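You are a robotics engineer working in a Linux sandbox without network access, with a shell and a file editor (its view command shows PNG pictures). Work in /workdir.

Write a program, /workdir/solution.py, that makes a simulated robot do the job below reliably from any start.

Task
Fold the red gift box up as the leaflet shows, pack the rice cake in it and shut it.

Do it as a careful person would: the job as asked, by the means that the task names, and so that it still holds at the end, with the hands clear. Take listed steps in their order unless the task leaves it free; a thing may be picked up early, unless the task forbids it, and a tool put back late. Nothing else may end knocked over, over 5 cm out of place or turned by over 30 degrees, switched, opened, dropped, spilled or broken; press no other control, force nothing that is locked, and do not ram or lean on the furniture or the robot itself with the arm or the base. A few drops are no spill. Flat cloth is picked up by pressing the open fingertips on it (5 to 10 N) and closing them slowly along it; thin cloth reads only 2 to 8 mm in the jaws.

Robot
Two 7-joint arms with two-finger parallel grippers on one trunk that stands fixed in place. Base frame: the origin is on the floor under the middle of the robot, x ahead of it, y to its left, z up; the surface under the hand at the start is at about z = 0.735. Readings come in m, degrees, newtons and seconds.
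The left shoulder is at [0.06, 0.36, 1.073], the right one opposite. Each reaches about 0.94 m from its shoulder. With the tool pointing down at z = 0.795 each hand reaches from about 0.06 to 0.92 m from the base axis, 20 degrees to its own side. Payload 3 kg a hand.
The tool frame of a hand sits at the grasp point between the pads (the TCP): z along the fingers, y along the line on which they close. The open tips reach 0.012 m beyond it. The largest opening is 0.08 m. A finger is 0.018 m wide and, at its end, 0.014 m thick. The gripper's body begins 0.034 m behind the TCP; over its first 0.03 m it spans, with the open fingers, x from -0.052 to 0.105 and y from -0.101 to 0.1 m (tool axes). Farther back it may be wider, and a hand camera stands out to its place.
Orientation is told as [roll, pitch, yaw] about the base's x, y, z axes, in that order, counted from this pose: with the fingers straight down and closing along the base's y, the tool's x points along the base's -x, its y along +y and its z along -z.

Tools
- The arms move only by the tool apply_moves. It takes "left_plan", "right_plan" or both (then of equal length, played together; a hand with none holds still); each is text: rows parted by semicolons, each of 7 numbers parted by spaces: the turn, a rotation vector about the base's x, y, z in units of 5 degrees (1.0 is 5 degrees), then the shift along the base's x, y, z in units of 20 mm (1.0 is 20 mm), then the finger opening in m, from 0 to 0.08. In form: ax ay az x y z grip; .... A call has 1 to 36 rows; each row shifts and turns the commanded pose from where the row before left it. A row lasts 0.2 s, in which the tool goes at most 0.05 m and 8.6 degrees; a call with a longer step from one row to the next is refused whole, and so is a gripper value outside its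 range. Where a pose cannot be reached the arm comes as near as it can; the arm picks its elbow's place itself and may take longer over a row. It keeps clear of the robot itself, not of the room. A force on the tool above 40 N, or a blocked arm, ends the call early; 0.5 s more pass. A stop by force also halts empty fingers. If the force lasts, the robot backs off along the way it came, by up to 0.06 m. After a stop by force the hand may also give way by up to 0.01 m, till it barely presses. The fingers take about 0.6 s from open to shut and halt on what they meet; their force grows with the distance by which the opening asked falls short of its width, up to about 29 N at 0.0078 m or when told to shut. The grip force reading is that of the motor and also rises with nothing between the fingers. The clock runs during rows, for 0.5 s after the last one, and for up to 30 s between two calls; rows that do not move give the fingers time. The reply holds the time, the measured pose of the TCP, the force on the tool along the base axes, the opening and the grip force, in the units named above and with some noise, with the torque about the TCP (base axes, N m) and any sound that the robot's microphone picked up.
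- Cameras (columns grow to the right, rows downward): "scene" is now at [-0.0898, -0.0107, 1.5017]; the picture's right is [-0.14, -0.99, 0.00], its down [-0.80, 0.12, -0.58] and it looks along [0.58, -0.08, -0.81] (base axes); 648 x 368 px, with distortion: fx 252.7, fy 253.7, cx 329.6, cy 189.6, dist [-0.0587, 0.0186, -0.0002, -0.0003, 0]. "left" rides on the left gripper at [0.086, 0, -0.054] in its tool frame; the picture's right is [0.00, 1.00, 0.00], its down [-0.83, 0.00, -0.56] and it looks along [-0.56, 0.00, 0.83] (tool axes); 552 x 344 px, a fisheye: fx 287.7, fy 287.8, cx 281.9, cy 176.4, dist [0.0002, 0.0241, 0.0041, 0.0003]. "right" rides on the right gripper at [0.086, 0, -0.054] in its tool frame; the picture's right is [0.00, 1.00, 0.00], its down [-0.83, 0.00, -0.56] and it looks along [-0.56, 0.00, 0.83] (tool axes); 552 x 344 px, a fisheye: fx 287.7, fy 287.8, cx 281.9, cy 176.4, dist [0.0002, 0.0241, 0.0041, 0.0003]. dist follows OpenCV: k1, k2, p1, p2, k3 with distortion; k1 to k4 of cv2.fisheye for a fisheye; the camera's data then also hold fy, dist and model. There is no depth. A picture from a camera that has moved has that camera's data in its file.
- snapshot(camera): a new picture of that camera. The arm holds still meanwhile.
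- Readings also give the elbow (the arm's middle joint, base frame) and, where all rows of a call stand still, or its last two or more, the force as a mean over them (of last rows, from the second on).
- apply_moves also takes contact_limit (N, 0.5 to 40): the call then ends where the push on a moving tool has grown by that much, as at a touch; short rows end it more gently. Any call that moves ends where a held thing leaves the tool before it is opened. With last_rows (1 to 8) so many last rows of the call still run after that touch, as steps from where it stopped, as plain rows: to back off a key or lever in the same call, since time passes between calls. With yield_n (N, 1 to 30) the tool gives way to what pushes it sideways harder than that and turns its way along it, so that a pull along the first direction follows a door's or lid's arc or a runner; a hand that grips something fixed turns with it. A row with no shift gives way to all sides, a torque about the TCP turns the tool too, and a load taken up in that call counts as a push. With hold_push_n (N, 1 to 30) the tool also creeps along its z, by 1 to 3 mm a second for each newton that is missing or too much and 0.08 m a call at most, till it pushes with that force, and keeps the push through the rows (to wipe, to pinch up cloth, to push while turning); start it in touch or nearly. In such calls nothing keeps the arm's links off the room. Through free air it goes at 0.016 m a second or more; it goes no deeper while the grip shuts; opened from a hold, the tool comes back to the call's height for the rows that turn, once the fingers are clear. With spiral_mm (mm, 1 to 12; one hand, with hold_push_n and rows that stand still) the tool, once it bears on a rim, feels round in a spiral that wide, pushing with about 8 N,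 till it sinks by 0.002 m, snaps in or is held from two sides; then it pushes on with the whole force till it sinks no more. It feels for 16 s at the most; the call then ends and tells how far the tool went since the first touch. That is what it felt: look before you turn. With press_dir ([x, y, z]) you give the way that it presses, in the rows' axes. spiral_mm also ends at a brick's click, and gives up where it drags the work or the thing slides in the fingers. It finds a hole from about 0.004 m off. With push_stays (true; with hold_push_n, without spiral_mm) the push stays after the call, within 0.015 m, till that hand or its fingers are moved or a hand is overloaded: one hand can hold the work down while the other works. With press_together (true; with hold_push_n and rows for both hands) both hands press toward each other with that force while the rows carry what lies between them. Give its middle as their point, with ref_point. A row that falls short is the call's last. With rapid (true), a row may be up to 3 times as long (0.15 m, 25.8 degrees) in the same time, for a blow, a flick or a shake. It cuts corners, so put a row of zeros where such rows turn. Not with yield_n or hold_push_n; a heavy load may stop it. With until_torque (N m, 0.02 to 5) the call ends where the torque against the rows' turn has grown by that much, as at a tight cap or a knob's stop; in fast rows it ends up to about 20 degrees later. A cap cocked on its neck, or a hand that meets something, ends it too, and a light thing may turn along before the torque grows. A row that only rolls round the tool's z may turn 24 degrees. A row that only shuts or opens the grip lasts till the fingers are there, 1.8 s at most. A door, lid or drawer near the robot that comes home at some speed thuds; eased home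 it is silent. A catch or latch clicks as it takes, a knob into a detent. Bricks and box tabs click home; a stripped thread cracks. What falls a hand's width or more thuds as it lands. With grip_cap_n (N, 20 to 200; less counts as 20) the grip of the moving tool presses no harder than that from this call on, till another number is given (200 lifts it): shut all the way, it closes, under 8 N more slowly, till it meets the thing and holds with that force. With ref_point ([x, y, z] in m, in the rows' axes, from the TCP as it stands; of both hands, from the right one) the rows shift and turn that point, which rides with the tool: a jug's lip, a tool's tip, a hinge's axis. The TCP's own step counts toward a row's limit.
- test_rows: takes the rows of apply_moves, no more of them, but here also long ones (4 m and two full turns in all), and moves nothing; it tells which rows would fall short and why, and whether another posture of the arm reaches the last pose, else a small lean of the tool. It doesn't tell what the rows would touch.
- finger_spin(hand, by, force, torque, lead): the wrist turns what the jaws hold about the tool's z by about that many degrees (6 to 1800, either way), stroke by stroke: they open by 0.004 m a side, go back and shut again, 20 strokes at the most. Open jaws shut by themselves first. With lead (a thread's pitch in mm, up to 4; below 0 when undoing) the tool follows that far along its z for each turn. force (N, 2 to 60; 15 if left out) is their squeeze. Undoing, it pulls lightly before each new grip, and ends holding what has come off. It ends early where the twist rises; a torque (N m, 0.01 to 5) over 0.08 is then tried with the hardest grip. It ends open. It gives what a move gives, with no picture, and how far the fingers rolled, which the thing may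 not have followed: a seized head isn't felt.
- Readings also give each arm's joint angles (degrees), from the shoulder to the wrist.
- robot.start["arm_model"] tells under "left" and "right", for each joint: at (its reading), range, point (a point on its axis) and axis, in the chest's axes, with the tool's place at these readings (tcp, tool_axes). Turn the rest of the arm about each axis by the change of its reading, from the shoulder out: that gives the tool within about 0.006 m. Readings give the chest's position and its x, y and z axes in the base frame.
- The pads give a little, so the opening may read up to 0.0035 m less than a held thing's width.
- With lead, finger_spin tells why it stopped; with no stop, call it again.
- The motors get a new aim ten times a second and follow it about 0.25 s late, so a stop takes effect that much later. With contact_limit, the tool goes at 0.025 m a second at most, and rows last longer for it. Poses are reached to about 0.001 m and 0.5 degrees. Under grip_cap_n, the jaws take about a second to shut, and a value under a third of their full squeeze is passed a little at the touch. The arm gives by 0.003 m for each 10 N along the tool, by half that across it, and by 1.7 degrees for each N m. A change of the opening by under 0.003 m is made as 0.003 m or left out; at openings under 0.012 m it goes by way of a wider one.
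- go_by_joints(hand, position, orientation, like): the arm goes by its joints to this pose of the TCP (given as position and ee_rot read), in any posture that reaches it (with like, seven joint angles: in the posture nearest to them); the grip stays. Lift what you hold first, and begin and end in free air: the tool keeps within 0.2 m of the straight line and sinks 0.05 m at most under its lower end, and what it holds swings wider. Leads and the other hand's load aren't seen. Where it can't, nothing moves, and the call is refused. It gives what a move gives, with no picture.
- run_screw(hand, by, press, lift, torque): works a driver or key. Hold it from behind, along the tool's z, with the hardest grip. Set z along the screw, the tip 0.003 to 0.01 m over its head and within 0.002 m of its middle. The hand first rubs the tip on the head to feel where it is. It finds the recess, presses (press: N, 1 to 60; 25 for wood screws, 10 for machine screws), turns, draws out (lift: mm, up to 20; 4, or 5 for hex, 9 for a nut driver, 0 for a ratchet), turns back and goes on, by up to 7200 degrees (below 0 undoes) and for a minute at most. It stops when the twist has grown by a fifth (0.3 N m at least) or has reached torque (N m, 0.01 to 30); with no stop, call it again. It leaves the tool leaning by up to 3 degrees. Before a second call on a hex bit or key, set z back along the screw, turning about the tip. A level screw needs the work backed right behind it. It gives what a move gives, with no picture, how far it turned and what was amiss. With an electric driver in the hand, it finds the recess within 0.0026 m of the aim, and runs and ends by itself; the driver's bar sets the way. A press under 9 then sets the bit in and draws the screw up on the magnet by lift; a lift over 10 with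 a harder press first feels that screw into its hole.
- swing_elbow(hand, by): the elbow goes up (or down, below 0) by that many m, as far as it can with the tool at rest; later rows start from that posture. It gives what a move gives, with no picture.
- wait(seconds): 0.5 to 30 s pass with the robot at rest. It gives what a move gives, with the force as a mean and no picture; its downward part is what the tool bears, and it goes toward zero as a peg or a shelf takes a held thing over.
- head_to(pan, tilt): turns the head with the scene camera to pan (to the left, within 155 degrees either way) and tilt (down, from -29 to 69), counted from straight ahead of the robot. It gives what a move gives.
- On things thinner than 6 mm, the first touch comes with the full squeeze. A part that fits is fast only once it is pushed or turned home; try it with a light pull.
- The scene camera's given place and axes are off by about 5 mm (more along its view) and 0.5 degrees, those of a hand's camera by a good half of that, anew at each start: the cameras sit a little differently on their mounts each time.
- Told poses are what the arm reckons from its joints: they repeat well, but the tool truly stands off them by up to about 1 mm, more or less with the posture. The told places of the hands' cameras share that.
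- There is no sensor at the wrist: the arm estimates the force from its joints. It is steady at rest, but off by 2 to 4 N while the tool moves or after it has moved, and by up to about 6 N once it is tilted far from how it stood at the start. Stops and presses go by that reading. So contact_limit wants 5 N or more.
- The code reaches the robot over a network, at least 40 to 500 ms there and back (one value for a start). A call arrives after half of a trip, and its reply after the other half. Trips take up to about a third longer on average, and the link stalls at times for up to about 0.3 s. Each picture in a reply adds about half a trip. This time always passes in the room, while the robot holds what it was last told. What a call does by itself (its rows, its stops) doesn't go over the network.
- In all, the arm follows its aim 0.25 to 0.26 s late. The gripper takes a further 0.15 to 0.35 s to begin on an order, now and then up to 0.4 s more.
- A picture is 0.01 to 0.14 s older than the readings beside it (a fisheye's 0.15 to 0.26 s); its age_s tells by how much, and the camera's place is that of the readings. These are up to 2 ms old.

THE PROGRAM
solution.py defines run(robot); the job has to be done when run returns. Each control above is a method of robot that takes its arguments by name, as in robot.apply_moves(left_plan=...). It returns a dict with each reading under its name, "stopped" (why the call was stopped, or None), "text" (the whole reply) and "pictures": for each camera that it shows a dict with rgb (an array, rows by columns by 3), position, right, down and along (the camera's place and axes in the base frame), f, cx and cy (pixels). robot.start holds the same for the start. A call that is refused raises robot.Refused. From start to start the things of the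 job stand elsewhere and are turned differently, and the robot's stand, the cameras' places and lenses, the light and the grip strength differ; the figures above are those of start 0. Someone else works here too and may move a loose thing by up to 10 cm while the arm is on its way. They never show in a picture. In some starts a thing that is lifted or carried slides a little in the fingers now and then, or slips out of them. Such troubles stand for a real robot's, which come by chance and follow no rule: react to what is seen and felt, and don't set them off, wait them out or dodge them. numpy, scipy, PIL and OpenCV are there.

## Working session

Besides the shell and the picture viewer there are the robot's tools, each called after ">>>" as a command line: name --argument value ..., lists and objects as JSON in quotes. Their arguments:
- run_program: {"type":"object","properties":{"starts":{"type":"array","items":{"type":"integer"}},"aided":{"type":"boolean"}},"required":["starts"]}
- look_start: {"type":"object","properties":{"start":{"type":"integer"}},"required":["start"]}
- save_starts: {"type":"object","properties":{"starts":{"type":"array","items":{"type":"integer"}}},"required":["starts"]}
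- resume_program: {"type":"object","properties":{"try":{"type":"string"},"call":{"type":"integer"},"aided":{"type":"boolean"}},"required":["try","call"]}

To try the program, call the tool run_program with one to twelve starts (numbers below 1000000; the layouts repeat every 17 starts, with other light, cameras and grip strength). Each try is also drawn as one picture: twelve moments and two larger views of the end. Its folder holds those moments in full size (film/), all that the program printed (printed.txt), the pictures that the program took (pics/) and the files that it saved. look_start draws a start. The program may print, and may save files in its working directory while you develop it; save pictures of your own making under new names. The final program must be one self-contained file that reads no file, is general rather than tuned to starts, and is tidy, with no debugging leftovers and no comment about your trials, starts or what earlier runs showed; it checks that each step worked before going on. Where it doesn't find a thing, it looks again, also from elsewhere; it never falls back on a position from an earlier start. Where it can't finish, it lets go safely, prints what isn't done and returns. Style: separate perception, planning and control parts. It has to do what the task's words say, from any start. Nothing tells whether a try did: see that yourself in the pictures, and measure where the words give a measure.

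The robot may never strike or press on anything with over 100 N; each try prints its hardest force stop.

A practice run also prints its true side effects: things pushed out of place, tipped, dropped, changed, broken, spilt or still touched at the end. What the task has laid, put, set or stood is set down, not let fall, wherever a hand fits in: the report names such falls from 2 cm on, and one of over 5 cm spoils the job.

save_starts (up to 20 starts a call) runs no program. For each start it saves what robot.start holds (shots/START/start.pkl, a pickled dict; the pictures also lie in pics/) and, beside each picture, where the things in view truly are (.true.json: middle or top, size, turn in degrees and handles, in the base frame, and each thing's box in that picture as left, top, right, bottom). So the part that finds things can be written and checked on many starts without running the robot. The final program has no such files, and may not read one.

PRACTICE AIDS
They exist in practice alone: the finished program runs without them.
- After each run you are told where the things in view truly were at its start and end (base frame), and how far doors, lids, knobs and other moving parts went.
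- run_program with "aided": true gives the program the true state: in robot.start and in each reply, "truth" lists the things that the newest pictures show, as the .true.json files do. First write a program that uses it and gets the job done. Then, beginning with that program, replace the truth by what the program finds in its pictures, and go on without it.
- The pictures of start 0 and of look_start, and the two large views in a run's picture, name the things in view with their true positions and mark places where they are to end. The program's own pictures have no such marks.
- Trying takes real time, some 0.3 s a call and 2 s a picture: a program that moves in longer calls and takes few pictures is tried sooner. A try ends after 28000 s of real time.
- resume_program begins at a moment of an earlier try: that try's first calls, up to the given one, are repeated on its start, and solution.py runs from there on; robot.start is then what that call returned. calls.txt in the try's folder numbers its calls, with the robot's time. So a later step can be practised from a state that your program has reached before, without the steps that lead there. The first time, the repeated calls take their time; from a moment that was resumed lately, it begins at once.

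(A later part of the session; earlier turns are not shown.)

```bash
cd /workdir; cat src/c_plan.py
```

```text
# ---------------------------------------------------------------------------------------------
# Planning
# ---------------------------------------------------------------------------------------------

FRONT, BACK = (-HALF_WIDTH, CARD / 2), (HALF_WIDTH, CARD / 2)  # (u, z) of the two long creases


def attitude(yaw=0.0, back=0.0, side=0.0):
    """Tool axes. At yaw 0 the jaws close along v with the camera in front; the wrist leans to +u by back, to +v by side."""
    return turn("y", back) @ turn("x", -side) @ turn("z", yaw) @ FINGERS_DOWN


def put(spot, point, axes, gap):
    """The pose that brings a spot of the tool to a point."""
    return Pose(np.asarray(point, float) - axes @ np.asarray(spot, float), axes, gap)


def pad(finger, point, axes, gap):
    """The end of the pad of the finger on the tool's +y (1) or -y (-1) side is at the point."""
    return put((0, finger * gap / 2, TIP), point, axes, gap)


def tips(point, axes, gap):
    """The fingertips stand on the point, with their lowest corner at its height."""
    corners = np.array([(x, y, z) for x, z in ((-9, 8.5), (-5.5, TIP), (5.5, TIP), (9, 8.5))
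                        for y in (-gap / 2 - 13, gap / 2 + 13)])
    pose = put((0, 0, TIP), point, axes, gap)
    return shifted(pose, z=point[2] - (corners @ axes[2] + pose.point[2]).min())


def shifted(pose, u=0.0, v=0.0, z=0.0):
    return pose._replace(point=pose.point + (u, v, z))


def drawn_back(pose, distance):
    return pose._replace(point=pose.point - distance * pose.axes[:, 2])


def at_height(pose, z):
    return shifted(pose, z=z - pose.point[2])


def about(crease, radius, elevation, v):
    """A point at that radius from a long crease; elevation counts from +u."""
    c, s = cos_sin(elevation)
    return np.array([crease[0] + radius * c, v, crease[1] + radius * s])


def mirror(pose):
    flip = np.diag([1.0, -1.0, 1.0])
    return Pose(flip @ pose.point, flip @ pose.axes @ flip, pose.gap)


def both(step, way, rows=1):
    """The right hand goes the way, and the left one its mirror image."""
    return beat(step, rows, right=way, left=[mirror(pose) for pose in way])


HAND_ROOM = np.array([(25, 355), (47, 225), (82, 170)])  # corners (u, v) of the room that the left hand needs beside the box


def cake_clearance(workplace, cake):
    """How far the cake lies from the left hand's room, and from where the hand that takes it would meet the box."""
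    hull, middle = workplace.from_base(cake_hull(cake))[:, None, :2], workplace.from_base(cake.centre)[:2]
    return min((hull - HAND_ROOM).max(2).min(), np.linalg.norm(np.maximum(np.abs(middle - (57, 0)) - (108, 100), 0)) - 115)


def choose_workplace(board, cake=None):
    """The place that the arms reach best of those where the box stands on the board, away from the leaflet and from the cake."""
    def fits(place):
        floor = board.from_base(place.to_base([(u, v, 0) for u, v in PANELS["floor"].outline]))
        return ((np.abs(floor[:, :2]) < BOARD_HALF - 15).all() and board.from_base(place.origin)[0] <= -115
                and (cake is None or cake_clearance(place, cake) >= 10))

    def strain(place):
        x, y, _ = place.origin
        return np.hypot(2.5 * (x - 455), y + 160 - 1.5 * max(x - 470, 0))
    places = [GROUND.moved(x, y, yaw=-2) for x in range(410, 541, 5) for y in range(-260, -39, 5) if x <= 490 or y >= -90]
    return min(filter(fits, places), key=strain, default=None)


def choose_cake_place(board, workplace):
    """On the table along the left edge of the board, no farther off than it takes."""
    cakes = [Cake(board.to_base((u, BOARD_HALF[1] + 65, CAKE_SIZE[2] / 2 - BOARD)), board.yaw, 0) for u in range(-60, 151, 10)]
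    return max(cakes, key=lambda cake: min(cake_clearance(workplace, cake), 25))


def draw_back(now, hands):
    return [beat(BRISK, **{hand: shifted(drawn_back(now[hand], 30), z=30) for hand in hands})]


def survey(view):
    """Both hands look down on the blank: first from the front, then from the sides."""
    pose = (tips((20, -150, 240), attitude(back=15), 76), tips((50, -175, 200), attitude(90), 76))[view]
    return [both(FAST, [pose])._replace(free=True)]


def slide_forward(distance):
    """The hands push the far edges of the left lid wing and of the right side flap."""
    def pushers(pushed, z):
        return dict(left=tips((200 - pushed, 110, z), attitude(-90, back=-12), 4), right=tips((57 - pushed, -185, z), attitude(90, back=-12), 4))
    return [fly(**pushers(-8, 60)), beat(BRISK, **pushers(-8, 8)), beat(SLOW, **pushers(-8, -0.6)), beat(7, **pushers(distance, -0.6)),
            beat(BRISK, **pushers(distance - 4, 20)), both(FAST, [tips((-10, -150, 130), attitude(90), 4)])]


def swung(pose, pivot, axis, angle):
    """The pose after a turn about a line through the pivot."""
    swing = turn(axis, angle)
    return Pose(swing @ (pose.point - pivot) + pivot, swing @ pose.axes, pose.gap)


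def wall_grip(angle, v, gap=0, reach=40):
    """Jaws astride the front wall, which stands at that angle from flat."""
    return Pose(about(FRONT, reach, 180 - angle, v), attitude(-90, back=angle - 90), gap)


def front_scoop(u, z, back=-26, side=0):
    return pad(-1, (u, 18, z), attitude(-90, back, side), 24)


def floor_holder(u, z):
    return tips((u, -95, z), attitude(back=30), 76)


def scoop_arc(crease, radius, end):
    start = [front_scoop(-104, -3), front_scoop(-100, 0, -28), front_scoop(-97, 5, -32)]
    arc = [front_scoop(*about(crease, radius, 180 - a, 0)[::2], -32, np.interp(a, (25, 90), (0, 18))) for a in steps(600 / radius, end)]
    return start, arc


def reach_over_blank(now):
    return [fly(left=[at_height(now["left"], 70), front_scoop(-112, 40)],
                right=[at_height(now["right"], 60), tips((120, -130, 50), attitude(45, back=15), 76), floor_holder(70, 30)])]


def press_blank(now, u, z):
    return [fly(right=[at_height(now["right"], max(now["right"].point[2], 36)), floor_holder(u, 22)]),
            beat(BRISK, right=floor_holder(u, 6)), beat(SLOW, right=floor_holder(u, z))]


def scoop_front_edge(now, start):
    return [fly(left=[at_height(now["left"], max(now["left"].point[2], 56)), front_scoop(-112, 40)]), beat(BRISK, left=front_scoop(-112, 6)),
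            beat(SLOW, left=[front_scoop(-112, -3), *start])]


def ease_back_crease(now):
    """With the back wall held down, lifting the front edge off the board's step leaves the lid standing clear of the board."""
    start, arc = scoop_arc(BACK, 142, 52)
    down = [shifted(pose, u=-3) for pose in arc[::-1]] + [front_scoop(-110, -3)]
    return [*scoop_front_edge(now, start), beat(BRISK, left=arc), beat(BRISK, left=down)]


def leave_front_edge():
    return [beat(BRISK, left=[front_scoop(-130, -2), front_scoop(-130, 50)])]


def fold_front_wall(now):
    start, arc = scoop_arc(FRONT, 50, 132)
    return [*scoop_front_edge(now, start), beat(FOLD, left=arc), beat(rows=2), beat(BRISK, left=arc[::-1][:7] + [front_scoop(-90, 66, -32, 10)])]


def hold_side_flap():
    def holder(z):
        return tips((-4, 166, z), attitude(-90, side=24), 46)
    return [fly(left=[shifted(holder(90), u=-60, v=-30), holder(40)]), beat(BRISK, left=holder(6)), beat(SLOW, left=holder(-2))]


def fold_back_wall(now, wall):
    """The fingers get under the far edge of the lid and bring it over."""
    def pusher(radius, elevation):
        return put((9, 0, TIP), about(BACK, radius, elevation, 10), attitude(back=18), 76)
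    under, above = max(wall - 3, 5), pusher(208, wall + 11)
    arc = [pusher(196, under)] + [pusher(182, a) for a in steps(under + 11, 140)]
    return [fly(right=[shifted(now["right"], z=35), shifted(above, u=-90, v=-60, z=40), shifted(above, z=25)]),
            beat(BRISK, right=pusher(208, under)),
            beat(FOLD, right=arc[:2]), beat(30, right=arc[2:]), beat(rows=2),
            beat(right=arc[::-1][:6] + [pusher(228, 72)])]


def take_front_wall(now, angle):
    grip = wall_grip(angle, 70, 30, reach=32)
    return [fly(left=[at_height(now["left"], 100), drawn_back(grip, 70)], right=tips((60, -220, 200), attitude(), 76)),
            beat(BRISK, left=grip), beat(left=grip._replace(gap=0))]


def ear_point(end, wall, fold, along, up):
    """A point of the right ear of the front (-1) or back (1) wall: along from its hinge, up from the wall's foot."""
    (cw, sw), (cf, sf) = cos_sin(wall), cos_sin(fold)
    return np.array([end * (HALF_WIDTH + up * cw - along * sf * sw), -95 - along * cf, CARD / 2 + up * sw + along * sf * cw])


def fold_ear(end, wall):
    """The pad of the outer finger meets the free edge of the front (-1) or back (1) ear aslant and sweeps it round."""
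    slant = 45 if end > 0 else 35
    axes = attitude(end * slant, back=-10 if end > 0 else 0, side=-6)

    def pusher(fold):
        along, up = np.interp(fold, (45, 90), (40, 32)), np.interp(fold, (45, 90), (30, 24))
        return pad(-1, ear_point(end, wall, fold, along, up) - (0, 0, 9), axes, 40)
    c, s = cos_sin(slant)
    start = shifted(pusher(0), u=end * 12 * s, v=-12 * c)
    arc = [pusher(fold) for fold in steps(0, 130 if end > 0 else 122, 15)]
    return [fly(right=at_height(start, 95)), beat(BRISK, right=start), beat(FOLD, right=arc), beat(),
            beat(BRISK, right=arc[::-1][:5] + [shifted(arc[3], u=end * 4, v=-4)]), beat(right=at_height(arc[3], 95))]


def carry(now, u, v, yaw):
    """The free hand goes along, which keeps it out of the way and the box in its sight."""
    return [beat(BRISK, **{hand: shifted(swung(now[hand], np.zeros(3), "z", yaw), u, v) for hand in HANDS})]


def beside(radius, elevation, inward=0.0, z=CARD / 2):
    """A point at that radius from a line along the right side; elevation counts from outward."""
    c, s = cos_sin(elevation)
    return np.array([0, -HALF_LENGTH + inward - radius * c, z + radius * s])


def raise_side(now, pivot, tilt):
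    """The left hand tips the box about a line at v = pivot, so that the right one gets a pad under the side flap and folds it up."""
    def scoop(point):
        return pad(-1, point, attitude(side=-27), 44)
    tipped = swung(now["left"], np.array([0, pivot, 0]), "x", -tilt)
    arc = [scoop(beside(np.interp(a, (20, 90), (112, 100)), a)) for a in steps(16, 106)]
    return [fly(right=[at_height(now["right"], 100), scoop((0, -240, 70))]), beat(BRISK, left=tipped, right=scoop((0, -238, 12))),
            beat(FOLD, right=scoop((0, -217, 14))), beat(FOLD, left=now["left"], right=arc[0]), beat(BRISK, right=arc), beat(),
            beat(BRISK, right=arc[::-1][:5] + [scoop(beside(135, 45))])]


def let_go_front(now):
    opened = now["left"]._replace(gap=30)
    return [beat(left=opened), beat(left=[drawn_back(opened, 50), tips((-20, 230, 170), attitude(-45), 40)])]


def lid_grip(wall, lid, gap, low=False):
    """The left jaws astride the left edge of the lid; they reach past the wing at its upper end."""
    along, v, lean = (62, 85, 45) if low else (70, 80, 50)
    return Pose(on_lid(wall, lid, along, 0, v), attitude(90, back=90 - lid, side=lean), gap)


def take_lid(now, wall, lid, low=False):
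    grip = lid_grip(wall, lid, 46, low)
    return [fly(left=[at_height(now["left"], 190), drawn_back(grip, 70)]), beat(BRISK, left=grip), beat(left=grip._replace(gap=0))]


def set_gap(now, hand, gap):
    return [beat(**{hand: now[hand]._replace(gap=gap)})]


def retake_lid(wall, lid, low):
    return [beat(FOLD, left=lid_grip(wall, lid, 30, low)), beat(left=lid_grip(wall, lid, 0, low))]


def swing_lid(now, angle):
    return [beat(FOLD, left=[swung(now["left"], about(BACK, 0, 0, 0), "y", -a) for a in steps(0, angle)[1:]])]


def let_go_lid(now):
    opened = now["left"]._replace(gap=40)
    return [beat(left=opened), beat(left=drawn_back(opened, 70))]


def palm(u, v, z, lean=10, back=-23):
    """The inner edge of the right palm, where it meets the back of the rear finger, is at the point."""
    return put((-20, -25, -34), (u, v, z), attitude(90, back=back, side=-lean), 0)


def bar_side(now):
    """The palm lays the side flap over while the fingers right the front wall; the wall top then locks both ears.

    The hand leans toward the robot until it is down, or the wall's edge would jam on the finger's sloping back.
    """
    rise = [palm(-88, v, z, 14, 0) for v, z in ((-230, 58), (-204, 58), (-184, 76), (-160, 88), (-125, 88))]
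    return [fly(right=[at_height(now["right"], 130), at_height(rise[0], 80)]), beat(BRISK, right=rise), beat(BRISK, right=palm(-98, -100, 86)),
            beat(FOLD, right=palm(-98, -77, 86)), beat(FOLD, right=palm(-44, -75, 89)), beat(FOLD, right=palm(-42, -72, 69, 5)),
            beat(SLOW, right=[palm(-37, -70, 65, 2, -10), palm(-35, -68, 62, 0, 0), palm(-35, -64, 55, 0, 0)]), beat()]


def lift_bar(now):
    return [beat(FOLD, right=shifted(now["right"], u=-12, z=3)), beat(BRISK, right=[palm(-64, -90, 100, 8, 0), palm(-75, -170, 130, 8, 0)])]


ROLL_U = -15


def side_jaws(inward, z, side, gap):
    return put((0, 0, TIP), beside(0, 0, inward, z) + (ROLL_U, 0, 0), attitude(side=side), gap)


def roll_side(pinned):
    """The back of the inner finger rolls the flap over the ears, until the jaws stand astride the double wall.

    A flap that the ears pin down is first lifted with the jaws shut, so that the outer finger clears the board.
    """
    def pusher(point, lean=15, gap=64):
        return put((0, gap / 2 + 13, TIP), point + (ROLL_U, 0, 0), attitude(side=-lean), gap)
    if pinned:
        rise = [pusher(beside(np.interp(a, (20, 55), (116, 104)), a), np.interp(a, (30, 70), (30, 15)), 0) for a in steps(7, 70, 9)]
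        lift = [beat(FOLD, right=rise[:3]), beat(BRISK, right=rise[3:]), beat(right=pusher(beside(104, 74)), rows=3)]
    else:
        rise = [pusher(beside(104, a)) for a in steps(30, 74)]
        lift = [beat(BRISK, right=rise)]
    over = [pusher(beside(np.interp(a, (90, 180), (44, 50)), a, 3.4, 62)) for a in steps(100, 180, 20)]
    return [fly(right=[at_height(shifted(rise[0], v=-34), 150), shifted(rise[0], v=-24)]), *lift, beat(BRISK, right=pusher(beside(104, 88))),
            beat(FOLD, right=over), beat(right=side_jaws(15, 47, -13, 48), rows=3),
            beat(FOLD, right=[side_jaws(17, 38, -10, 48), side_jaws(14, 22, 0, 48)])]


DOUBLE_WALL = 9.3


def seat_side():
    return [beat(FOLD, right=side_jaws(5, 22, 0, 24), rows=3)]


def squeeze_side(gap, z=22):
    """The jaws swing the inner wall up against the ears, which brings its tab over the slot."""
    return [beat(SLOW, right=side_jaws(4, z, 0, 15)), beat(right=side_jaws(4, z, 0, gap)), beat(rows=2)]


def press_side(gap, z):
    """The palm comes down on the wall top."""
    return [beat(2, right=side_jaws(4, z, 0, gap)), beat(rows=2)]


def clamp_side(now):
    grip = side_jaws(4, 26, 0, 32)
    return [fly(right=[tips((-10, -220, 150), attitude(40, side=-25), 32), shifted(drawn_back(grip, 80), u=-15, v=-50), drawn_back(grip, 60)]), beat(BRISK, right=grip), beat(right=grip._replace(gap=0))]


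def leave_side(now):
    opened = now["right"]._replace(gap=24)
    return [beat(right=opened), beat(BRISK, right=drawn_back(opened, 50)), beat(right=[shifted(drawn_back(opened, 80), v=-60), PARKED])]


def on_lid(wall, lid, along, depth, v):
    """A point along the lid from its hinge and at a depth in front of its inner face; lid counts from +u."""
    c, s = cos_sin(lid)
    return about(BACK, WALL, wall, v) + (along * c - depth * s, 0, along * s + depth * c)


PARKED = tips((0, -240, 170), attitude(70, side=-25), 40)


def park(now):
    return [beat(right=[at_height(now["right"], max(now["right"].point[2], 150)), PARKED])]


def push_lid_back(now, wall):
    def pusher(lid, depth=0):
        return put((-9, 0, TIP), on_lid(wall, lid, 116, depth, -60), attitude(), 0)
    arc = [pusher(lid) for lid in steps(wall, -12)]
    start = pusher(wall, 24)
    return [fly(right=[at_height(now["right"], 230), at_height(start, 230)]), beat(BRISK, right=start), beat(BRISK, right=arc), beat(),
            beat(BRISK, right=[pusher(lid) for lid in steps(0, 60)] + [pusher(60, 30)]), beat(right=[shifted(pusher(60, 30), v=-130), PARKED])]


def set_lid(now, wall, lid, stages):
    """The left hand, which holds the lid, takes the back wall and the lid through the stages, each a pair of angles."""
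    def moved(to_wall, to_lid):
        pose = swung(now["left"], on_lid(wall, lid, 0, 0, 0), "y", lid - to_lid)
        return shifted(pose, *(on_lid(to_wall, lid, 0, 0, 0) - on_lid(wall, lid, 0, 0, 0)))
    stages = np.array([(wall, lid), *stages])
    return [beat(FOLD, left=[moved(*angles) for angles in np.linspace(a, b, 6)[1:]]) for a, b in zip(stages, stages[1:])]


CAKE_GAP = 34.2  # asking for this gap gives a grip that holds the cake without denting it


def cake_frame(cake):
    """At the middle of the cake with v along it, whichever way round suits the left wrist."""
    return Frame(cake.centre, (cake.yaw + 165) % 180 - 75)


def cake_jaws(z, gap):
    return Pose(np.array([0.0, 0.0, z]), attitude(-90), gap)


def over_cake(now, z):
    return [fly(left=[at_height(now["left"], max(now["left"].point[2], z)), cake_jaws(z, 72)])]


def astride_cake():
    return [beat(SLOW + 1, left=cake_jaws(CAKE_GRIP_HEIGHT, 72))]


def lift_cake():
    return [beat(left=cake_jaws(CAKE_GRIP_HEIGHT, CAKE_GAP)), beat(rows=3), beat(FOLD, left=cake_jaws(26, CAKE_GAP))]


def set_cake_down(now):
    return [beat(30, left=[at_height(now["left"], 70), cake_jaws(70, CAKE_GAP)]), beat(FOLD, left=cake_jaws(CAKE_GRIP_HEIGHT + 2, CAKE_GAP)),
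            beat(left=cake_jaws(CAKE_GRIP_HEIGHT + 2, 60)), beat(BRISK, left=cake_jaws(110, 60))]


CAKE_LOW = Pose(np.array([7, 0, 45.0]), attitude(-90, back=-14), CAKE_GAP)


def bring_cake(now):
    """The cake is turned beside the box, clear of the folded wing, and the hand leans toward the robot to clear the lid."""
    over = shifted(CAKE_LOW, u=-10, z=85)
    return [beat(BRISK, left=at_height(now["left"], 130)), beat(30, left=[shifted(over, v=np.clip(now["left"].point[1], 220, 300)), over])]


def lay_cake(v):
    """The hand goes down at v as far as the fingers fit between the walls."""
    low = shifted(CAKE_LOW, v=v)
    opened = low._replace(gap=48)
    return [beat(BRISK, left=[shifted(low, u=-10, z=85), shifted(low, z=40)]), beat(FOLD, left=low), beat(left=opened),
            beat(BRISK, left=shifted(opened, u=-10, z=90))]


def fold_wing(now, wall, lid):
    """The rear finger, reaching in from the side, sweeps the right wing round."""
    def pusher(depth, v):
        return put((-7, -30, TIP), on_lid(wall, lid, 54, depth, v), attitude(90, back=90 - lid, side=-52), 60)
    start = pusher(-25, -124)
    arc = [pusher(*spot) for spot in ((-3, -124), (18, -118), (32, -105), (38, -88), (35, -72), (30, -58))]
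    clear = drawn_back(now["right"], 60)
    return [fly(right=[clear, tips((clear.point[0], -170, 170), attitude(45, side=-25), 60), drawn_back(start, 50)]), beat(BRISK, right=start), beat(FOLD, right=arc), beat(),
            beat(BRISK, right=[arc[4], arc[3], pusher(36, -125)]), beat(right=drawn_back(pusher(36, -125), 50))]


def on_tuck(wall, lid, fold, radius, v):
    """A point on the outside of the tuck flap."""
    c, s = cos_sin(fold)
    return on_lid(wall, lid, LID + radius * c + CARD / 2 * s, radius * s - CARD / 2 * c, v)


def fold_tuck(wall, lid):
    """The front finger sweeps the tuck flap over; the other one stays behind the lid."""
    def pusher(fold):
        behind = np.interp(lid + fold, (150, 190), (13, 0))
        return put((0, -38 - behind, TIP), on_tuck(wall, lid, fold, 38, 30), attitude(-90), 76)
    arc = [pusher(fold) for fold in steps(0, 130, 15)]
    start = shifted(arc[0], u=14)
    return [fly(left=[shifted(start, v=150, z=50), shifted(start, z=50)]), beat(BRISK, left=start), beat(FOLD, left=arc), beat(),
            beat(BRISK, left=[pusher(100), pusher(70), shifted(pusher(70), z=25)])]


def take_side_wall(now):
    grip = Pose(np.array([-31, 95, 51.0]), attitude(back=-26), 28)
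    return [fly(left=[shifted(now["left"], u=-40, v=110), drawn_back(grip, 110), drawn_back(grip, 50)]), beat(BRISK, left=grip), beat(left=grip._replace(gap=0))]


def wing_jaws(wall, lid, outward=0.0):
    """The right hand is astride the lid's right edge: the outer fingertip presses the wing in, the inner one lies on the lid."""
    axes = turn("y", 0.45 * (90 - lid)) @ turn("z", -45) @ attitude(back=45)
    return pad(-1, on_lid(wall, lid, 58, 22, -84 - outward), axes, 35)


def take_wings(wall, lid):
    near = wing_jaws(wall, lid, 22)
    return [both(FAST, [drawn_back(near, 50)])._replace(free=True), both(BRISK, [near]), both(SLOW, [wing_jaws(wall, lid)])]


def wings_in(wall, start, end):
    return [both(SLOW + 2, [wing_jaws(wall, lid) for lid in steps(start, end, 8)[1:]])]


def crease_lid(wall):
    """The outer fingers pass outside the walls while the inner ones push the lid on, so that it stays down far enough to keep the wings in."""
    def jaws(lid, outward):
        pose = wing_jaws(wall, 147, outward)
        return shifted(pose, *(on_lid(wall, lid, 62, 0, 0) - on_lid(wall, 147, 62, 0, 0)))
    return [both(SLOW + 2, [jaws(147, 20), jaws(158, 26), jaws(166, 26)]), both(FOLD, [jaws(lid, 26) for lid in (150, 135, 120)]),
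            both(FAST, [drawn_back(jaws(115, 30), 50)])]


def hold_wall_top():
    def holder(z):
        return put((5.5, 0, TIP), (-8, 102.5, z), attitude(-90, side=22), 40)
    return [fly(left=shifted(holder(100), v=25)), beat(BRISK, left=holder(68)), beat(3, left=holder(54.5))]


RIDGE_GAP, RIDGE_LEAN = 31, 28


def ridge_jaws(wall, lid, fold, lean, gap, radius=38):
    """The right hand is astride the ridge between lid and tuck flap, with its front pad's end on the flap."""
    return pad(1, on_tuck(wall, lid, fold, radius, 5), attitude(90, back=-lean, side=-15), gap)


def take_ridge(wall, lid):
    """The front finger comes down on the tuck flap and folds it under the lid."""
    start = ridge_jaws(wall, lid, 64, RIDGE_LEAN, 56)
    arc = [ridge_jaws(wall, *angles, RIDGE_LEAN, 56) for angles in ((lid + 4, 80), (138, 95), (141, 110), (144, 122))]
    return [fly(right=drawn_back(start, 50)), beat(BRISK, right=drawn_back(start, 8)), beat(SLOW, right=[start, *arc])]


def lower_lid(wall):
    return [beat(SLOW, 2, right=ridge_jaws(wall, 146, 123, RIDGE_LEAN, 44)), beat(SLOW, 2, right=ridge_jaws(wall, 148, 124, RIDGE_LEAN, RIDGE_GAP)),
            beat(SLOW, right=ridge_jaws(wall, 153, 124, RIDGE_LEAN, RIDGE_GAP))]


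def tuck_in(wall):
    """The front finger stays over the front wall and guides the flap in, while the hand rocks back and its rear finger pushes the lid down."""
    def jaws(lid, fold, lean):
        radius = (RIDGE_GAP * cos_sin(180 - lid + lean)[1] - CARD / 2) / cos_sin(fold)[1]
        return ridge_jaws(wall, lid, fold, lean, RIDGE_GAP, radius)
    return [beat(SLOW, right=[jaws(*stage) for stage in ((158, 116, 24), (163, 106, 15), (168, 99, 6), (174, 94, -4))])]


def press_lid(z):
    """Without leaving the lid, the fingertips slide to its front edge and press it home."""
    def presser(u, z):
        return tips((u, 5, z), attitude(90, side=-15), RIDGE_GAP)
    return [beat(2, right=presser(-22, 64)), beat(2, right=presser(-22, z)), beat(rows=2), beat(SLOW, right=presser(-22, 68)), beat(BRISK, right=presser(-22, 110))]
```

```bash
cd /workdir; cat src/d_job.py; cat dev/spy.py; cat dev/build.py
```

```text
# ---------------------------------------------------------------------------------------------
# The job, step by step
# ---------------------------------------------------------------------------------------------

PLAIN, MIRRORED = 1, -1  # mirrored, a plan for the right hand and the right side is played by the left hand on the left side
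SIDE = {PLAIN: "right", MIRRORED: "left"}
TRIES = 3


class GiveUp(Exception):
    """A step did not work however often it was tried."""


class Job:
    def __init__(self, robot):
        self.arms = Arms(robot)
        self.eyes = Eyes(self.arms)
        self.box = self.board = self.cake = None
        self.moved_last = ()

    # Means that all steps share

    def now(self, side):
        return self.arms.aimed(self.box.frame.mirrored(side))

    def angle(self, crease):
        return self.box.angles[crease]

    def wall_and_lid(self):
        return self.angle("back wall"), self.angle("back wall") + self.angle("lid")

    def expect(self, angles, shift=0):
        self.box = Box(self.box.frame.moved(shift), {**self.box.angles, **angles})

    def play(self, side, beats, later=(), **options):
        """After a stop, a hand that pinches card goes back to where it began."""
        frame, before = self.box.frame.mirrored(side), self.now(side)
        hands = {hand for each in beats for hand in each.ways}
        pinching = {hand: before[hand] for hand in hands if self.arms.pinches(frame.hand(hand))}
        self.moved_last = [frame.hand(hand) for hand in hands]
        try:
            self.arms.play(frame, beats, later, **options)
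        except Trouble:
            if pinching and all(self.arms.pinches(frame.hand(hand)) for hand in pinching):
                self.arms.play(frame, [beat(FOLD, **pinching)])
            raise

    def back_off(self):
        free = [hand for hand in self.moved_last if not self.arms.pinches(hand)]
        if free:
            self.arms.play(GROUND, draw_back(self.arms.aimed(GROUND), free))

    def look(self, changed=()):
        """Measures the box anew; if it is not to be made out, again from farther off."""
        for _ in range(TRIES):
            box = locate_box(self.box, self.eyes.views(), changed)
            if box:
                self.box = box
                return
            self.back_off()
        raise GiveUp("the box is not to be seen")

    def attempt(self, what, step, *arguments):
        """Repeats a step until it tells that it has worked."""
        for _ in range(TRIES):
            try:
                if step(*arguments):
                    return
                print(f"Trying to {what}: it has not worked yet.")
            except Trouble as trouble:
                print(f"Trying to {what}: {trouble}.")
                self.back_off()
                if self.board:
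                    self.look([crease for crease in ("front wall", "back wall", "lid") if self.angle(crease) < 80])
        raise GiveUp(f"could not {what}")

    def folded(self, crease, expected, least):
        """Looks whether a crease has been folded far enough."""
        self.expect({crease: expected})
        self.look([crease])
        return (self.angle(crease) - least) * (expected - least) >= 0

    def hold(self, side, hand, plan):
        """Unless the hand pinches card already, it takes hold by the plan."""
        def take():
            self.play(side, plan(self.now(side)))
            if not self.arms.pinches(holder):
                raise Trouble("the jaws are empty")
            return True
        holder = self.box.frame.mirrored(side).hand(hand)
        if not self.arms.pinches(holder):
            self.attempt("take hold of the box", take)

    def hold_front_wall(self, side=PLAIN):
        self.hold(side, "left", lambda now: take_front_wall(now, self.angle("front wall")))

    def hold_lid(self, low):
        self.hold(MIRRORED, "left", lambda now: take_lid(now, *self.wall_and_lid(), low))

    def regrip_lid(self, low, changed):
        """Lets the box settle on the board before it is measured."""
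        self.play(MIRRORED, set_gap(self.now(MIRRORED), "left", 30))
        self.look(changed)
        self.play(MIRRORED, retake_lid(*self.wall_and_lid(), low))

    # Finding things and making room

    def survey(self):
        blank = find_blank(self.eyes.views())
        if not blank:
            pan, tilt = self.arms.reply["head pan, tilt"]
            self.arms.call("head_to", pan=-20 * np.sign(pan), tilt=tilt)
            self.arms.play(GROUND.moved(420, -120), survey(0))
            return False
        self.box, views = blank, []
        for view in (0, 1):
            self.play(PLAIN, survey(view))
            views += self.eyes.views()
        blank = self.eyes.calibrate(find_blank(views) or blank, views)
        if blank:
            self.box, self.board = blank, find_board(views, blank.frame)
            self.cake = find_cake(views, self.board, self.board.origin, 560)
        return bool(blank)

    def search_cake(self):
        """The left hand looks down where the cake was last seen, then round about."""
        middle = self.cake.centre if self.cake else self.board.to_base((-60, BOARD_HALF[1], 20))
        for u, v in ((0, 0), (-120, 60), (-60, -150), (-140, -330)):
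            frame = cake_frame(self.cake or Cake(middle, 90, 0))
            frame = Frame(middle + (u, v, 0), frame.yaw if u == v == 0 else 0)
            self.arms.play(frame, over_cake(self.arms.aimed(frame), 190))
            cake = find_cake(self.eyes.views(), self.board, frame.origin, 260)
            if cake:
                self.cake = cake
                return
        raise GiveUp("the rice cake is not to be seen")

    def make_room(self):
        self.arms.spread_elbows()
        self.attempt("find the flat box", self.survey)
        if not self.cake:
            self.search_cake()
        if not choose_workplace(self.board, self.cake):
            self.attempt("move the rice cake aside", self.move_cake_aside)

    def move_cake_aside(self):
        place = choose_cake_place(self.board, self.workplace())
        self.attempt("pick the rice cake up", self.pick_cake)
        self.set_cake_down(place)
        self.search_cake()
        self.play(PLAIN, survey(1))
        return np.linalg.norm(self.cake.centre - place.centre) < 40

    def workplace(self):
        return choose_workplace(self.board, self.cake) or choose_workplace(self.board) or self.board.moved(-160)

    # Leaflet step 2: front and back wall

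    def fold_long_walls(self):
        side = MIRRORED if self.box.frame.yaw > 20 else PLAIN
        self.attempt("ease the back crease", self.ease_back_crease, side)
        self.attempt("fold the front wall", self.fold_front_wall, side)
        self.attempt("fold the back wall", self.fold_back_wall, side)
        self.attempt("bring the box to the workplace", self.carry_box, side)
        if side == MIRRORED:
            self.play(side, let_go_front(self.now(side)))
            self.look()

    def overhang(self):
        return -BOARD_HALF[0] - self.board.from_base(self.box.frame.to_base((-HALF_WIDTH - WALL, 0, 0)))[0]

    def slide_to_edge(self):
        distance = 26 - self.overhang()
        self.play(PLAIN, slide_forward(distance))
        self.expect({}, -distance)
        self.look()
        return self.overhang() > 12

    def offer_front_edge(self, side):
        """A pad only gets under the front edge where that overhangs the board."""
        if self.overhang() < 12 and self.angle("front wall") < 12:
            self.attempt("slide the blank over the board's edge", self.slide_to_edge)
            self.play(side, reach_over_blank(self.now(side)))

    def ease_back_crease(self, side):
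        self.offer_front_edge(side)
        self.play(side, press_blank(self.now(side), 70, -2))
        self.play(side, ease_back_crease(self.now(side)))
        self.play(side, press_blank(self.now(side), 12, -4.5) + leave_front_edge())
        self.expect({}, 4)
        return self.folded("back wall", 11, 6)

    def fold_front_wall(self, side):
        self.offer_front_edge(side)
        if self.now(side)["right"].point[2] > 25:
            self.play(side, press_blank(self.now(side), 12, -4.5))
        self.play(side, fold_front_wall(self.now(side)))
        self.expect({}, 2)
        return self.folded("front wall", 62, 48)

    def fold_back_wall(self, side):
        self.play(side, hold_side_flap())
        self.play(side, fold_back_wall(self.now(side), self.angle("back wall")))
        self.expect({}, -6)
        return self.folded("back wall", 61, 46)

    def carry_box(self, side):
        self.hold_front_wall(side)
        frame, target = self.box.frame.mirrored(side), self.workplace()
        self.play(side, carry(self.now(side), *frame.from_base(target.origin)[:2], side * (target.yaw - frame.yaw)))
        self.box = self.box._replace(frame=target)
        self.look()
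        return np.linalg.norm(self.box.frame.origin - target.origin) < 15 and abs(self.box.frame.yaw - target.yaw) < 6

    # Leaflet steps 3 and 4: ears and outer walls

    def fold_ears_and_flaps(self):
        for end in ("back", "front"):
            self.attempt(f"fold the right {end} ear", self.fold_ear, PLAIN, end)
        self.attempt("raise the right side", self.raise_side, PLAIN)
        self.expect({"back wall": self.angle("back wall") + 3})
        self.hold_lid(False)
        self.play(PLAIN, let_go_front(self.now(PLAIN)))
        self.look()
        for end in ("front", "back"):
            self.attempt(f"fold the left {end} ear", self.fold_ear, MIRRORED, end)
        self.regrip_lid(False, ["back wall"])
        self.attempt("raise the left side", self.raise_side, MIRRORED)

    def hold_for_side(self, side):
        if side == PLAIN:
            self.hold_front_wall()
        else:
            self.hold_lid(False)

    def fold_ear(self, side, end):
        self.hold_for_side(side)
        self.play(side, fold_ear(1 if end == "back" else -1, self.angle(f"{end} wall") + 1))
        return self.folded(f"{SIDE[side]} {end} ear", 70, 48)

    def raise_side(self, side):
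        self.hold_for_side(side)
        self.play(side, raise_side(self.now(side), *{PLAIN: (224, 4), MIRRORED: (98, 6.5)}[side]))
        return self.folded(f"{SIDE[side]} outer wall", 45, 32)

    # Leaflet step 5: inner walls

    def fold_double_walls(self):
        self.attempt("set the front and back wall upright", self.bar_left_side)
        self.attempt("fold the right double wall", self.fold_double_wall, PLAIN)
        self.hold_lid(True)
        self.lift_bar()
        self.attempt("fold the left double wall", self.fold_double_wall, MIRRORED)

    def bar_left_side(self):
        """The left palm holds the left flap over the ears, and with them both long walls, while the right side is folded."""
        self.hold_lid(False)
        if self.angle("left wall top") > 70:
            self.lift_bar()
        self.attempt("right the back wall", self.right_back_wall)
        self.play(MIRRORED, bar_side(self.now(MIRRORED)))
        self.play(MIRRORED, let_go_lid(self.now(MIRRORED)))
        self.play(PLAIN, park(self.now(PLAIN)))
        self.expect({"front wall": 84, "back wall": 85, "lid": 0, "right outer wall": 18, "left outer wall": 90, "left wall top": 90,
                     "left front ear": 90, "left back ear": 90}, 15)
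        self.look(["back wall", "front wall", "right outer wall"])
        return min(self.angle("front wall"), self.angle("back wall")) > 72

    def right_back_wall(self):
        self.hold_lid(False)
        self.play(MIRRORED, swing_lid(self.now(MIRRORED), 85 - self.angle("back wall")))
        self.expect({"lid": 4}, -5)
        return self.folded("back wall", 80, 66)

    def lift_bar(self):
        self.play(MIRRORED, lift_bar(self.now(MIRRORED)))
        self.expect({"left outer wall": 47, "left wall top": 54, "left front ear": 83})
        self.regrip_lid(True, ["left outer wall"])

    def fold_double_wall(self, side):
        outer, top, inner = (f"{SIDE[side]} {part}" for part in ("outer wall", "wall top", "inner wall"))
        if side == MIRRORED:
            self.hold_lid(True)
        self.play(side, roll_side(side == PLAIN or self.angle(outer) < 34))
        latched = self.latch(side)
        if latched:
            self.expect({outer: 90, top: 82, inner: 98, f"{SIDE[side]} front ear": 90, f"{SIDE[side]} back ear": 90, "front wall": 88, "back wall": 88})
            if side == MIRRORED:
                self.play(side, let_go_lid(self.now(side)))
        self.play(side, leave_side(self.now(side)))
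        self.look([] if latched else [outer, top, inner])
        return latched

    def latch(self, side):
        """The tab lies over its slot when the double wall is squeezed just flat, but a hard squeeze keeps it from going down."""
        hand, asked, self.arms.heard = SIDE[side], 7.0, ""
        self.play(side, seat_side())
        for _ in range(7):
            self.play(side, squeeze_side(asked, 21))
            gap, grip = self.arms.gap(hand), self.arms.grip(hand)
            if gap < DOUBLE_WALL - 1.5:
                return False
            for stroke in (press_side(asked, 10.5), squeeze_side(asked, 13)):
                if "click" not in self.arms.heard:
                    self.play(side, stroke)
            if "click" in self.arms.heard:
                self.play(side, squeeze_side(0, 20))
                return True
            stiffness = np.clip(grip / max(gap - asked, 0.5), 2, 8)
            asked = max(DOUBLE_WALL - (10 if gap < DOUBLE_WALL + 0.5 else max(12, grip + 3)) / stiffness, 0)
        return False

    # The rice cake

    def open_lid(self):
        self.attempt("fold the left lid wing", self.fold_wing, MIRRORED)
        self.attempt("bend the lid back", self.push_lid_back)
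        self.play(PLAIN, leave_side(self.now(PLAIN)))
        self.look()

    def push_lid_back(self):
        self.hold(PLAIN, "right", clamp_side)
        self.play(MIRRORED, push_lid_back(self.now(MIRRORED), self.angle("back wall")))
        return self.folded("lid", -53, -38)

    def holds_cake(self):
        return self.arms.aim["left"].gap == CAKE_GAP and self.arms.gap("left") > CAKE_GAP + 0.7 and self.arms.grip("left") > 2.5

    def cake_stays(self):
        """Looks whether the cake still lies where the hand is going."""
        before, self.cake = self.cake, find_cake(self.eyes.views(), self.board, self.cake.centre, 200) or self.cake
        return np.linalg.norm(self.cake.centre - before.centre) < 12

    def pick_cake(self):
        self.moved_last = ["left"]
        self.search_cake()
        for _ in range(TRIES):
            frame = cake_frame(self.cake)
            self.arms.play(frame, over_cake(self.arms.aimed(frame), 70))
            if self.cake_stays():
                break
        frame = cake_frame(self.cake)
        self.arms.play(frame, over_cake(self.arms.aimed(frame), 50)[:1])
        self.arms.play(frame, astride_cake(), contact_limit=6)
        if not self.cake_stays():
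            raise Trouble("the rice cake has moved")
        self.arms.play(frame, lift_cake())
        if not self.holds_cake():
            self.set_cake_down(self.cake)
        return self.holds_cake()

    def set_cake_down(self, place):
        frame = cake_frame(place)
        self.arms.play(frame, set_cake_down(self.arms.aimed(frame)))
        self.cake = place

    def pack_cake(self):
        self.attempt("pack the rice cake", self.lay_cake)
        self.play(MIRRORED, park(self.now(MIRRORED)))

    def lay_cake(self):
        if not self.holds_cake():
            self.attempt("pick the rice cake up", self.pick_cake)
        self.play(PLAIN, bring_cake(self.now(PLAIN)), lay_cake(0))
        if self.holds_cake():
            cake = find_held_cake(self.eyes.views(), self.arms.aim["left"])
            self.play(PLAIN, lay_cake(np.clip(-self.box.frame.from_base(cake.centre)[1], -30, 30)))
        self.look()
        return cake_is_inside(self.box, self.eyes.views())

    # Leaflet steps 6 and 7: wings, tuck flap and lid

    def fold_lid_flaps(self):
        self.attempt("right the lid", self.right_lid)
        self.attempt("fold the tuck flap", self.fold_tuck)
        self.hold(PLAIN, "left", take_side_wall)
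        self.play(MIRRORED, let_go_lid(self.now(MIRRORED)))
        self.look(["lid"])
        self.attempt("fold the right lid wing", self.fold_wing, PLAIN)
        self.play(PLAIN, park(self.now(PLAIN)))
        self.play(MIRRORED, leave_side(self.now(MIRRORED)))
        self.look(["lid"])

    def right_lid(self):
        self.hold_lid(True)
        self.play(MIRRORED, set_lid(self.now(MIRRORED), *self.wall_and_lid(), [(88, 103), (88, 85)]))
        return self.folded("lid", -2, -15)

    def fold_tuck(self):
        self.hold_lid(True)
        self.play(PLAIN, fold_tuck(*self.wall_and_lid()))
        return self.folded("tuck flap", 66, 48)

    def fold_wing(self, side):
        if side == PLAIN:
            self.hold(PLAIN, "left", take_side_wall)
        else:
            self.hold(PLAIN, "right", clamp_side)
        wall, lid = self.wall_and_lid()
        self.play(side, fold_wing(self.now(side), wall, lid + 3))
        return self.folded(f"{SIDE[side]} lid wing", 74, 52)

    def shut_lid(self):
        self.attempt("shut the lid", self.tuck_lid_in)

    def guide_wings(self):
        wall, lid = self.wall_and_lid()
        self.play(PLAIN, take_wings(wall, lid) + wings_in(wall, lid, 147) + crease_lid(wall))
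        self.expect({"left lid wing": 87, "right lid wing": 87, "tuck flap": 63}, -4)
        return self.folded("lid", 35, 24)

    def tuck_lid_in(self):
        if self.angle("lid") < 24:
            self.attempt("guide the wings into the box", self.guide_wings)
        wall, lid = self.wall_and_lid()
        self.play(MIRRORED, hold_wall_top())
        self.play(MIRRORED, take_ridge(wall, lid) + lower_lid(wall) + tuck_in(wall) + press_lid(59))
        for side in (PLAIN, MIRRORED):
            self.play(side, park(self.now(side)))
        self.expect({"tuck flap": 88}, 5)
        return self.folded("lid", 90, 82)

    def let_go(self):
        if self.holds_cake():
            self.set_cake_down(self.cake)
        now = self.arms.aimed(GROUND)
        self.arms.play(GROUND, [beat(**{hand: now[hand]._replace(gap=max(now[hand].gap, 24)) for hand in HANDS})])
        for _ in range(2):
            self.arms.play(GROUND, draw_back(self.arms.aimed(GROUND), HANDS))


def run(robot):
    job = Job(robot)
    stages = [("finding the things", job.make_room), ("front and back wall", job.fold_long_walls), ("ears and outer walls", job.fold_ears_and_flaps),
              ("inner walls", job.fold_double_walls), ("opening the lid", job.open_lid), ("packing the rice cake", job.pack_cake),
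              ("lid wings and tuck flap", job.fold_lid_flaps), ("shutting the lid", job.shut_lid)]
    for index, (_, stage) in enumerate(stages):
        try:
            stage()
        except (GiveUp, Trouble) as reason:
            print(f"Stopped: {reason}. Not done: {', '.join(name for name, _ in stages[index:])}.")
            with contextlib.suppress(Trouble):
                job.let_go()
            return
    print("The box is folded, packed and shut.")

# ---- development driver ----
import json,traceback,time
say=print
def print(*a): open('out.txt','a').write(' '.join(map(str,a))+'\n'); (say(*a) if str(a[0]).startswith(('Try','Stop','The box','Trace')) else None)
np.set_printoptions(precision=0,suppress=True,linewidth=200)
LONG={'F':'front wall','B':'back wall','Lid':'lid','T':'tuck flap'}
for n_,w_ in (('l','left'),('r','right')):
    LONG.update({n_+'fe':w_+' front ear',n_+'be':w_+' back ear',n_+'w':w_+' lid wing',n_+'o':w_+' outer wall',n_+'t':w_+' wall top',n_+'i':w_+' inner wall'})
SH={v:k for k,v in LONG.items()}
def dump(f,d): open(f,'a').write(json.dumps(d,default=lambda a:a.tolist() if hasattr(a,'tolist') else [a.origin,a.yaw])+'\n')
class Spy:
    def __init__(s,robot):
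        s.robot=robot; s.start=robot.start; s.Refused=robot.Refused; s.n=RESUME['n'] if RESUME else 0; s.things={}; s.when={}; s.notes=[]; s.see(robot.start); s.was={}
    def see(s,r):
        for t in r.get('truth',[]): k=t['name'].replace('red gift box ',''); s.things[k]=t; s.when[k]=s.n
    def __getattr__(s,name):
        def call(**k):
            r=getattr(s.robot,name)(**k); s.n+=1; s.see(r); s.notes+=['HOP']*(name in('go_by_joints','swing_elbow'))
            for l in r['text'].split('\n') if name!='snapshot' else ():
                key=l.split(':')[0]
                if not(key.startswith(('left_','right_','chest','head','time_s','stopped','stops so')) or 'allow a turn' in key): s.notes.append(l[:160])
            if r.get('stopped'): s.notes.append('STOP '+r['stopped'][:110])
            dump('log.jsonl',{'n':s.n,'call':name,'args':k,**{k:v for k,v in r.items() if k not in('pictures','arm_model')}})
            return r
        return call
    def box(s):
        b=s.things['red gift box']; return Box(Frame((b['centre'][0]*1000,b['centre'][1]*1000,744),b['yaw']+90),{c:s.things.get(c,{'now':0})['now'] for c in CREASES})
    def cake(s): c=s.things['rice cake']; return Cake(np.array(c['centre'])*1000,c['yaw'],0)
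    def fresh(s,k): return s.when.get(k,-9)>s.n-3
    def line(s,f):
        if 'red gift box' not in s.things: return ''
        b=s.box(); A=b.angles; t=' '.join('%s=%.0f'%(SH[k],A[k]) for k in CREASES if abs(A[k]-s.was.get(k,0))>2); s.was={k:(v if abs(v-s.was.get(k,0))>2 else s.was.get(k,0)) for k,v in A.items()}
        return 'd%s y%.0f t%d | %s'%(f.from_base(b.frame.origin)[:2],b.frame.yaw-f.yaw,s.things['red gift box']['tilt'],t)
NAMES=[]
def named(n,f):
    def w(*a,**k):
        r=f(*a,**k)
        if isinstance(r,list) and r and isinstance(r[0],Beat): NAMES.append(n)
        return r
    return w
for n_ in PLANS: globals()[n_]=named(n_,globals()[n_])
play0=Arms.play
def play(s,f,beats,later=(),**k):
    name='+'.join(NAMES)+('~' if f.side<0 else ''); NAMES.clear(); SPY.notes=[]; err=''
    try: play0(s,f,beats,later,**k)
    except Trouble as e: err=' TROUBLE '+str(e)[:160]; raise
    finally:
        R=s.reply; g=JOB.box.frame if JOB.box else GROUND
        print('%d %s t=%.0f %s | %s %s%s'%(SPY.n,name,R['time_s'],SPY.line(g),' '.join('%s%s g%.1f/%.0f'%(h[0],np.array(R[h+'_force'])@g.axes,R[h+'_finger_gap']*1000,R[h+'_grip_force']) for h in HANDS),' '.join(SPY.notes),err))
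Arms.play=play
def guarded(f,*a):
    try: return f(*a)
    except Exception: print(traceback.format_exc())
def berr(b,t): return np.r_[t.frame.from_base(b.frame.origin)[:2],b.frame.yaw-t.frame.yaw]
locate0,find_cake0,held0,inside0,calibrate0=locate_box,find_cake,find_held_cake,cake_is_inside,Eyes.calibrate
def locate_box(guess,views,changed,*a):
    t0=time.process_time(); b=guarded(locate0,guess,views,changed,*a); dt=time.process_time()-t0
    dump('looks.jsonl',{'n':SPY.n,'what':'box','guess':guess,'changed':changed,'mounts':JOB.eyes.mounts,'got':b})
    if not SPY.things:
        print('    look',SPY.n,b and berr(b,guess),b and ' '.join('%s=%.0f'%(SH[c],b.angles[c]) for c in CREASES if c in changed or abs(b.angles[c]-guess.angles[c])>4)); return b
    t=SPY.box(); t=t._replace(angles={c:a if SPY.fresh(c) else (b or guess).angles[c] for c,a in t.angles.items()})
    wrong=[c for c in CREASES if b and abs(b.angles[c]-t.angles[c])>(5 if SH[c] in('F','B','Lid') else 12)]
    helped=ASSIST and SPY.fresh('red gift box') and (not b or np.abs(berr(b,t)*[1,1,1.5]).max()>3.5 or any(c in changed or SH[c] in('F','B','Lid') for c in wrong))
    print('    look %d %.1fs guess%s got%s %s %s'%(SPY.n,dt,berr(guess,t),b and berr(b,t),' '.join('%s%+.0f'%(SH[c],b.angles[c]-t.angles[c]) for c in wrong),'ASSIST'*bool(helped)))
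    return t if helped else b
def cake_report(what,c,limit,extra):
    dump('looks.jsonl',{'n':SPY.n,'what':what,'mounts':JOB.eyes.mounts,'got':c,**extra})
    if 'rice cake' not in SPY.things: print('   ',what,SPY.n,c and (c.centre,round(c.yaw))); return c
    t=SPY.cake(); e=c and np.r_[c.centre-t.centre,(c.yaw-t.yaw+90)%180-90]; helped=ASSIST and SPY.fresh('rice cake') and (not c or np.abs(e).max()>limit)
    print('   ',what,SPY.n,t.centre,'t%d'%SPY.things['rice cake']['tilt'],'err',e,'ASSIST'*bool(helped)); return t if helped else c
def find_cake(views,board,near,radius): return cake_report('cake',guarded(find_cake0,views,board,near,radius),8,{'board':board,'near':near,'radius':radius})
def find_held_cake(views,jaws): return cake_report('held',guarded(held0,views,jaws),6,{'jaws':jaws})
def cake_is_inside(box,views):
    r=guarded(inside0,box,views); dump('looks.jsonl',{'n':SPY.n,'what':'inside','guess':box,'mounts':JOB.eyes.mounts,'got':bool(r)})
    if 'rice cake' not in SPY.things: print('    inside',r); return r
    p=SPY.box().frame.from_base(SPY.cake().centre); t=abs(p[0])<30 and abs(p[1])<30 and p[2]<32
    print('    inside',r,p,'ASSIST'*bool(ASSIST and t!=r)); return t if ASSIST else r
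def calibrate(s,blank,views):
    b=calibrate0(s,blank,views); print('    calibrate',SPY.n,b and (berr(b,SPY.box()) if SPY.things else b.frame.origin),*[m*[1,1,1,570,570,570] for m in s.mounts.values()]); return b
Eyes.calibrate=calibrate
init0=Job.__init__
def init(s,robot):
    global JOB; JOB=s; init0(s,robot)
    if RESUME:
        s.box=Box(Frame(*RESUME['box'][0]),RESUME['box'][1]); s.board=Frame(*RESUME['board']); s.cake=Cake(np.array(RESUME['cake'][0]),*RESUME['cake'][1:])
        s.eyes.mounts={k:np.array(v) for k,v in RESUME['mounts'].items()}; s.arms.aim={h:Pose(np.array(p),np.array(R),g) for h,(p,R,g) in RESUME['aim'].items()}
Job.__init__=init
def staged(i,name,f):
    def w(s):
        if RESUME and i<RESUME['stage'] or i>UNTIL: return
        dump('state.jsonl',{'n':SPY.n,'stage':i,'box':s.box,'board':s.board,'cake':s.cake,'mounts':s.eyes.mounts,'aim':s.arms.aim}); f(s)
    return w
for i_,n_ in enumerate(STAGES): setattr(Job,n_,staged(i_,n_,getattr(Job,n_)))
run0=run
def run(robot):
    global SPY; SPY=Spy(robot); guarded(run0,SPY)
"""build.py: plain solution.py.  build.py spy [ASSIST=0] [UNTIL=stage] [RUN=runs/x STAGE=n] [PATCH=file]: with the logging driver"""
import sys,os,json,re
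s=''.join(open('/workdir/src/'+f).read() for f in sorted(os.listdir('/workdir/src')) if f.endswith('.py'))
if len(sys.argv)>1:
    o=dict(a.split('=') for a in sys.argv[2:]); R=None
    if 'RUN' in o: R=[r for r in map(json.loads,open(o['RUN']+'/state.jsonl')) if r['stage']==int(o['STAGE'])][-1]; print('resume at call',R['n'])
    plans=[n for n in re.findall(r'^def (\w+)',open('/workdir/src/c_plan.py').read(),re.M) if n not in('scoop_front_edge',)]
    stages=re.findall(r'", job\.(\w+)\)',s)
    s+=(open(o['PATCH']).read() if 'PATCH' in o else '')+'\nRESUME=%r\nASSIST=%s\nUNTIL=%s\nPLANS=%r\nSTAGES=%r\n'%(R,o.get('ASSIST',1),o.get('UNTIL',9),plans,stages)+open('/workdir/dev/spy.py').read()
compile(s,'s','exec'); open('/workdir/solution.py','w').write(s)
```

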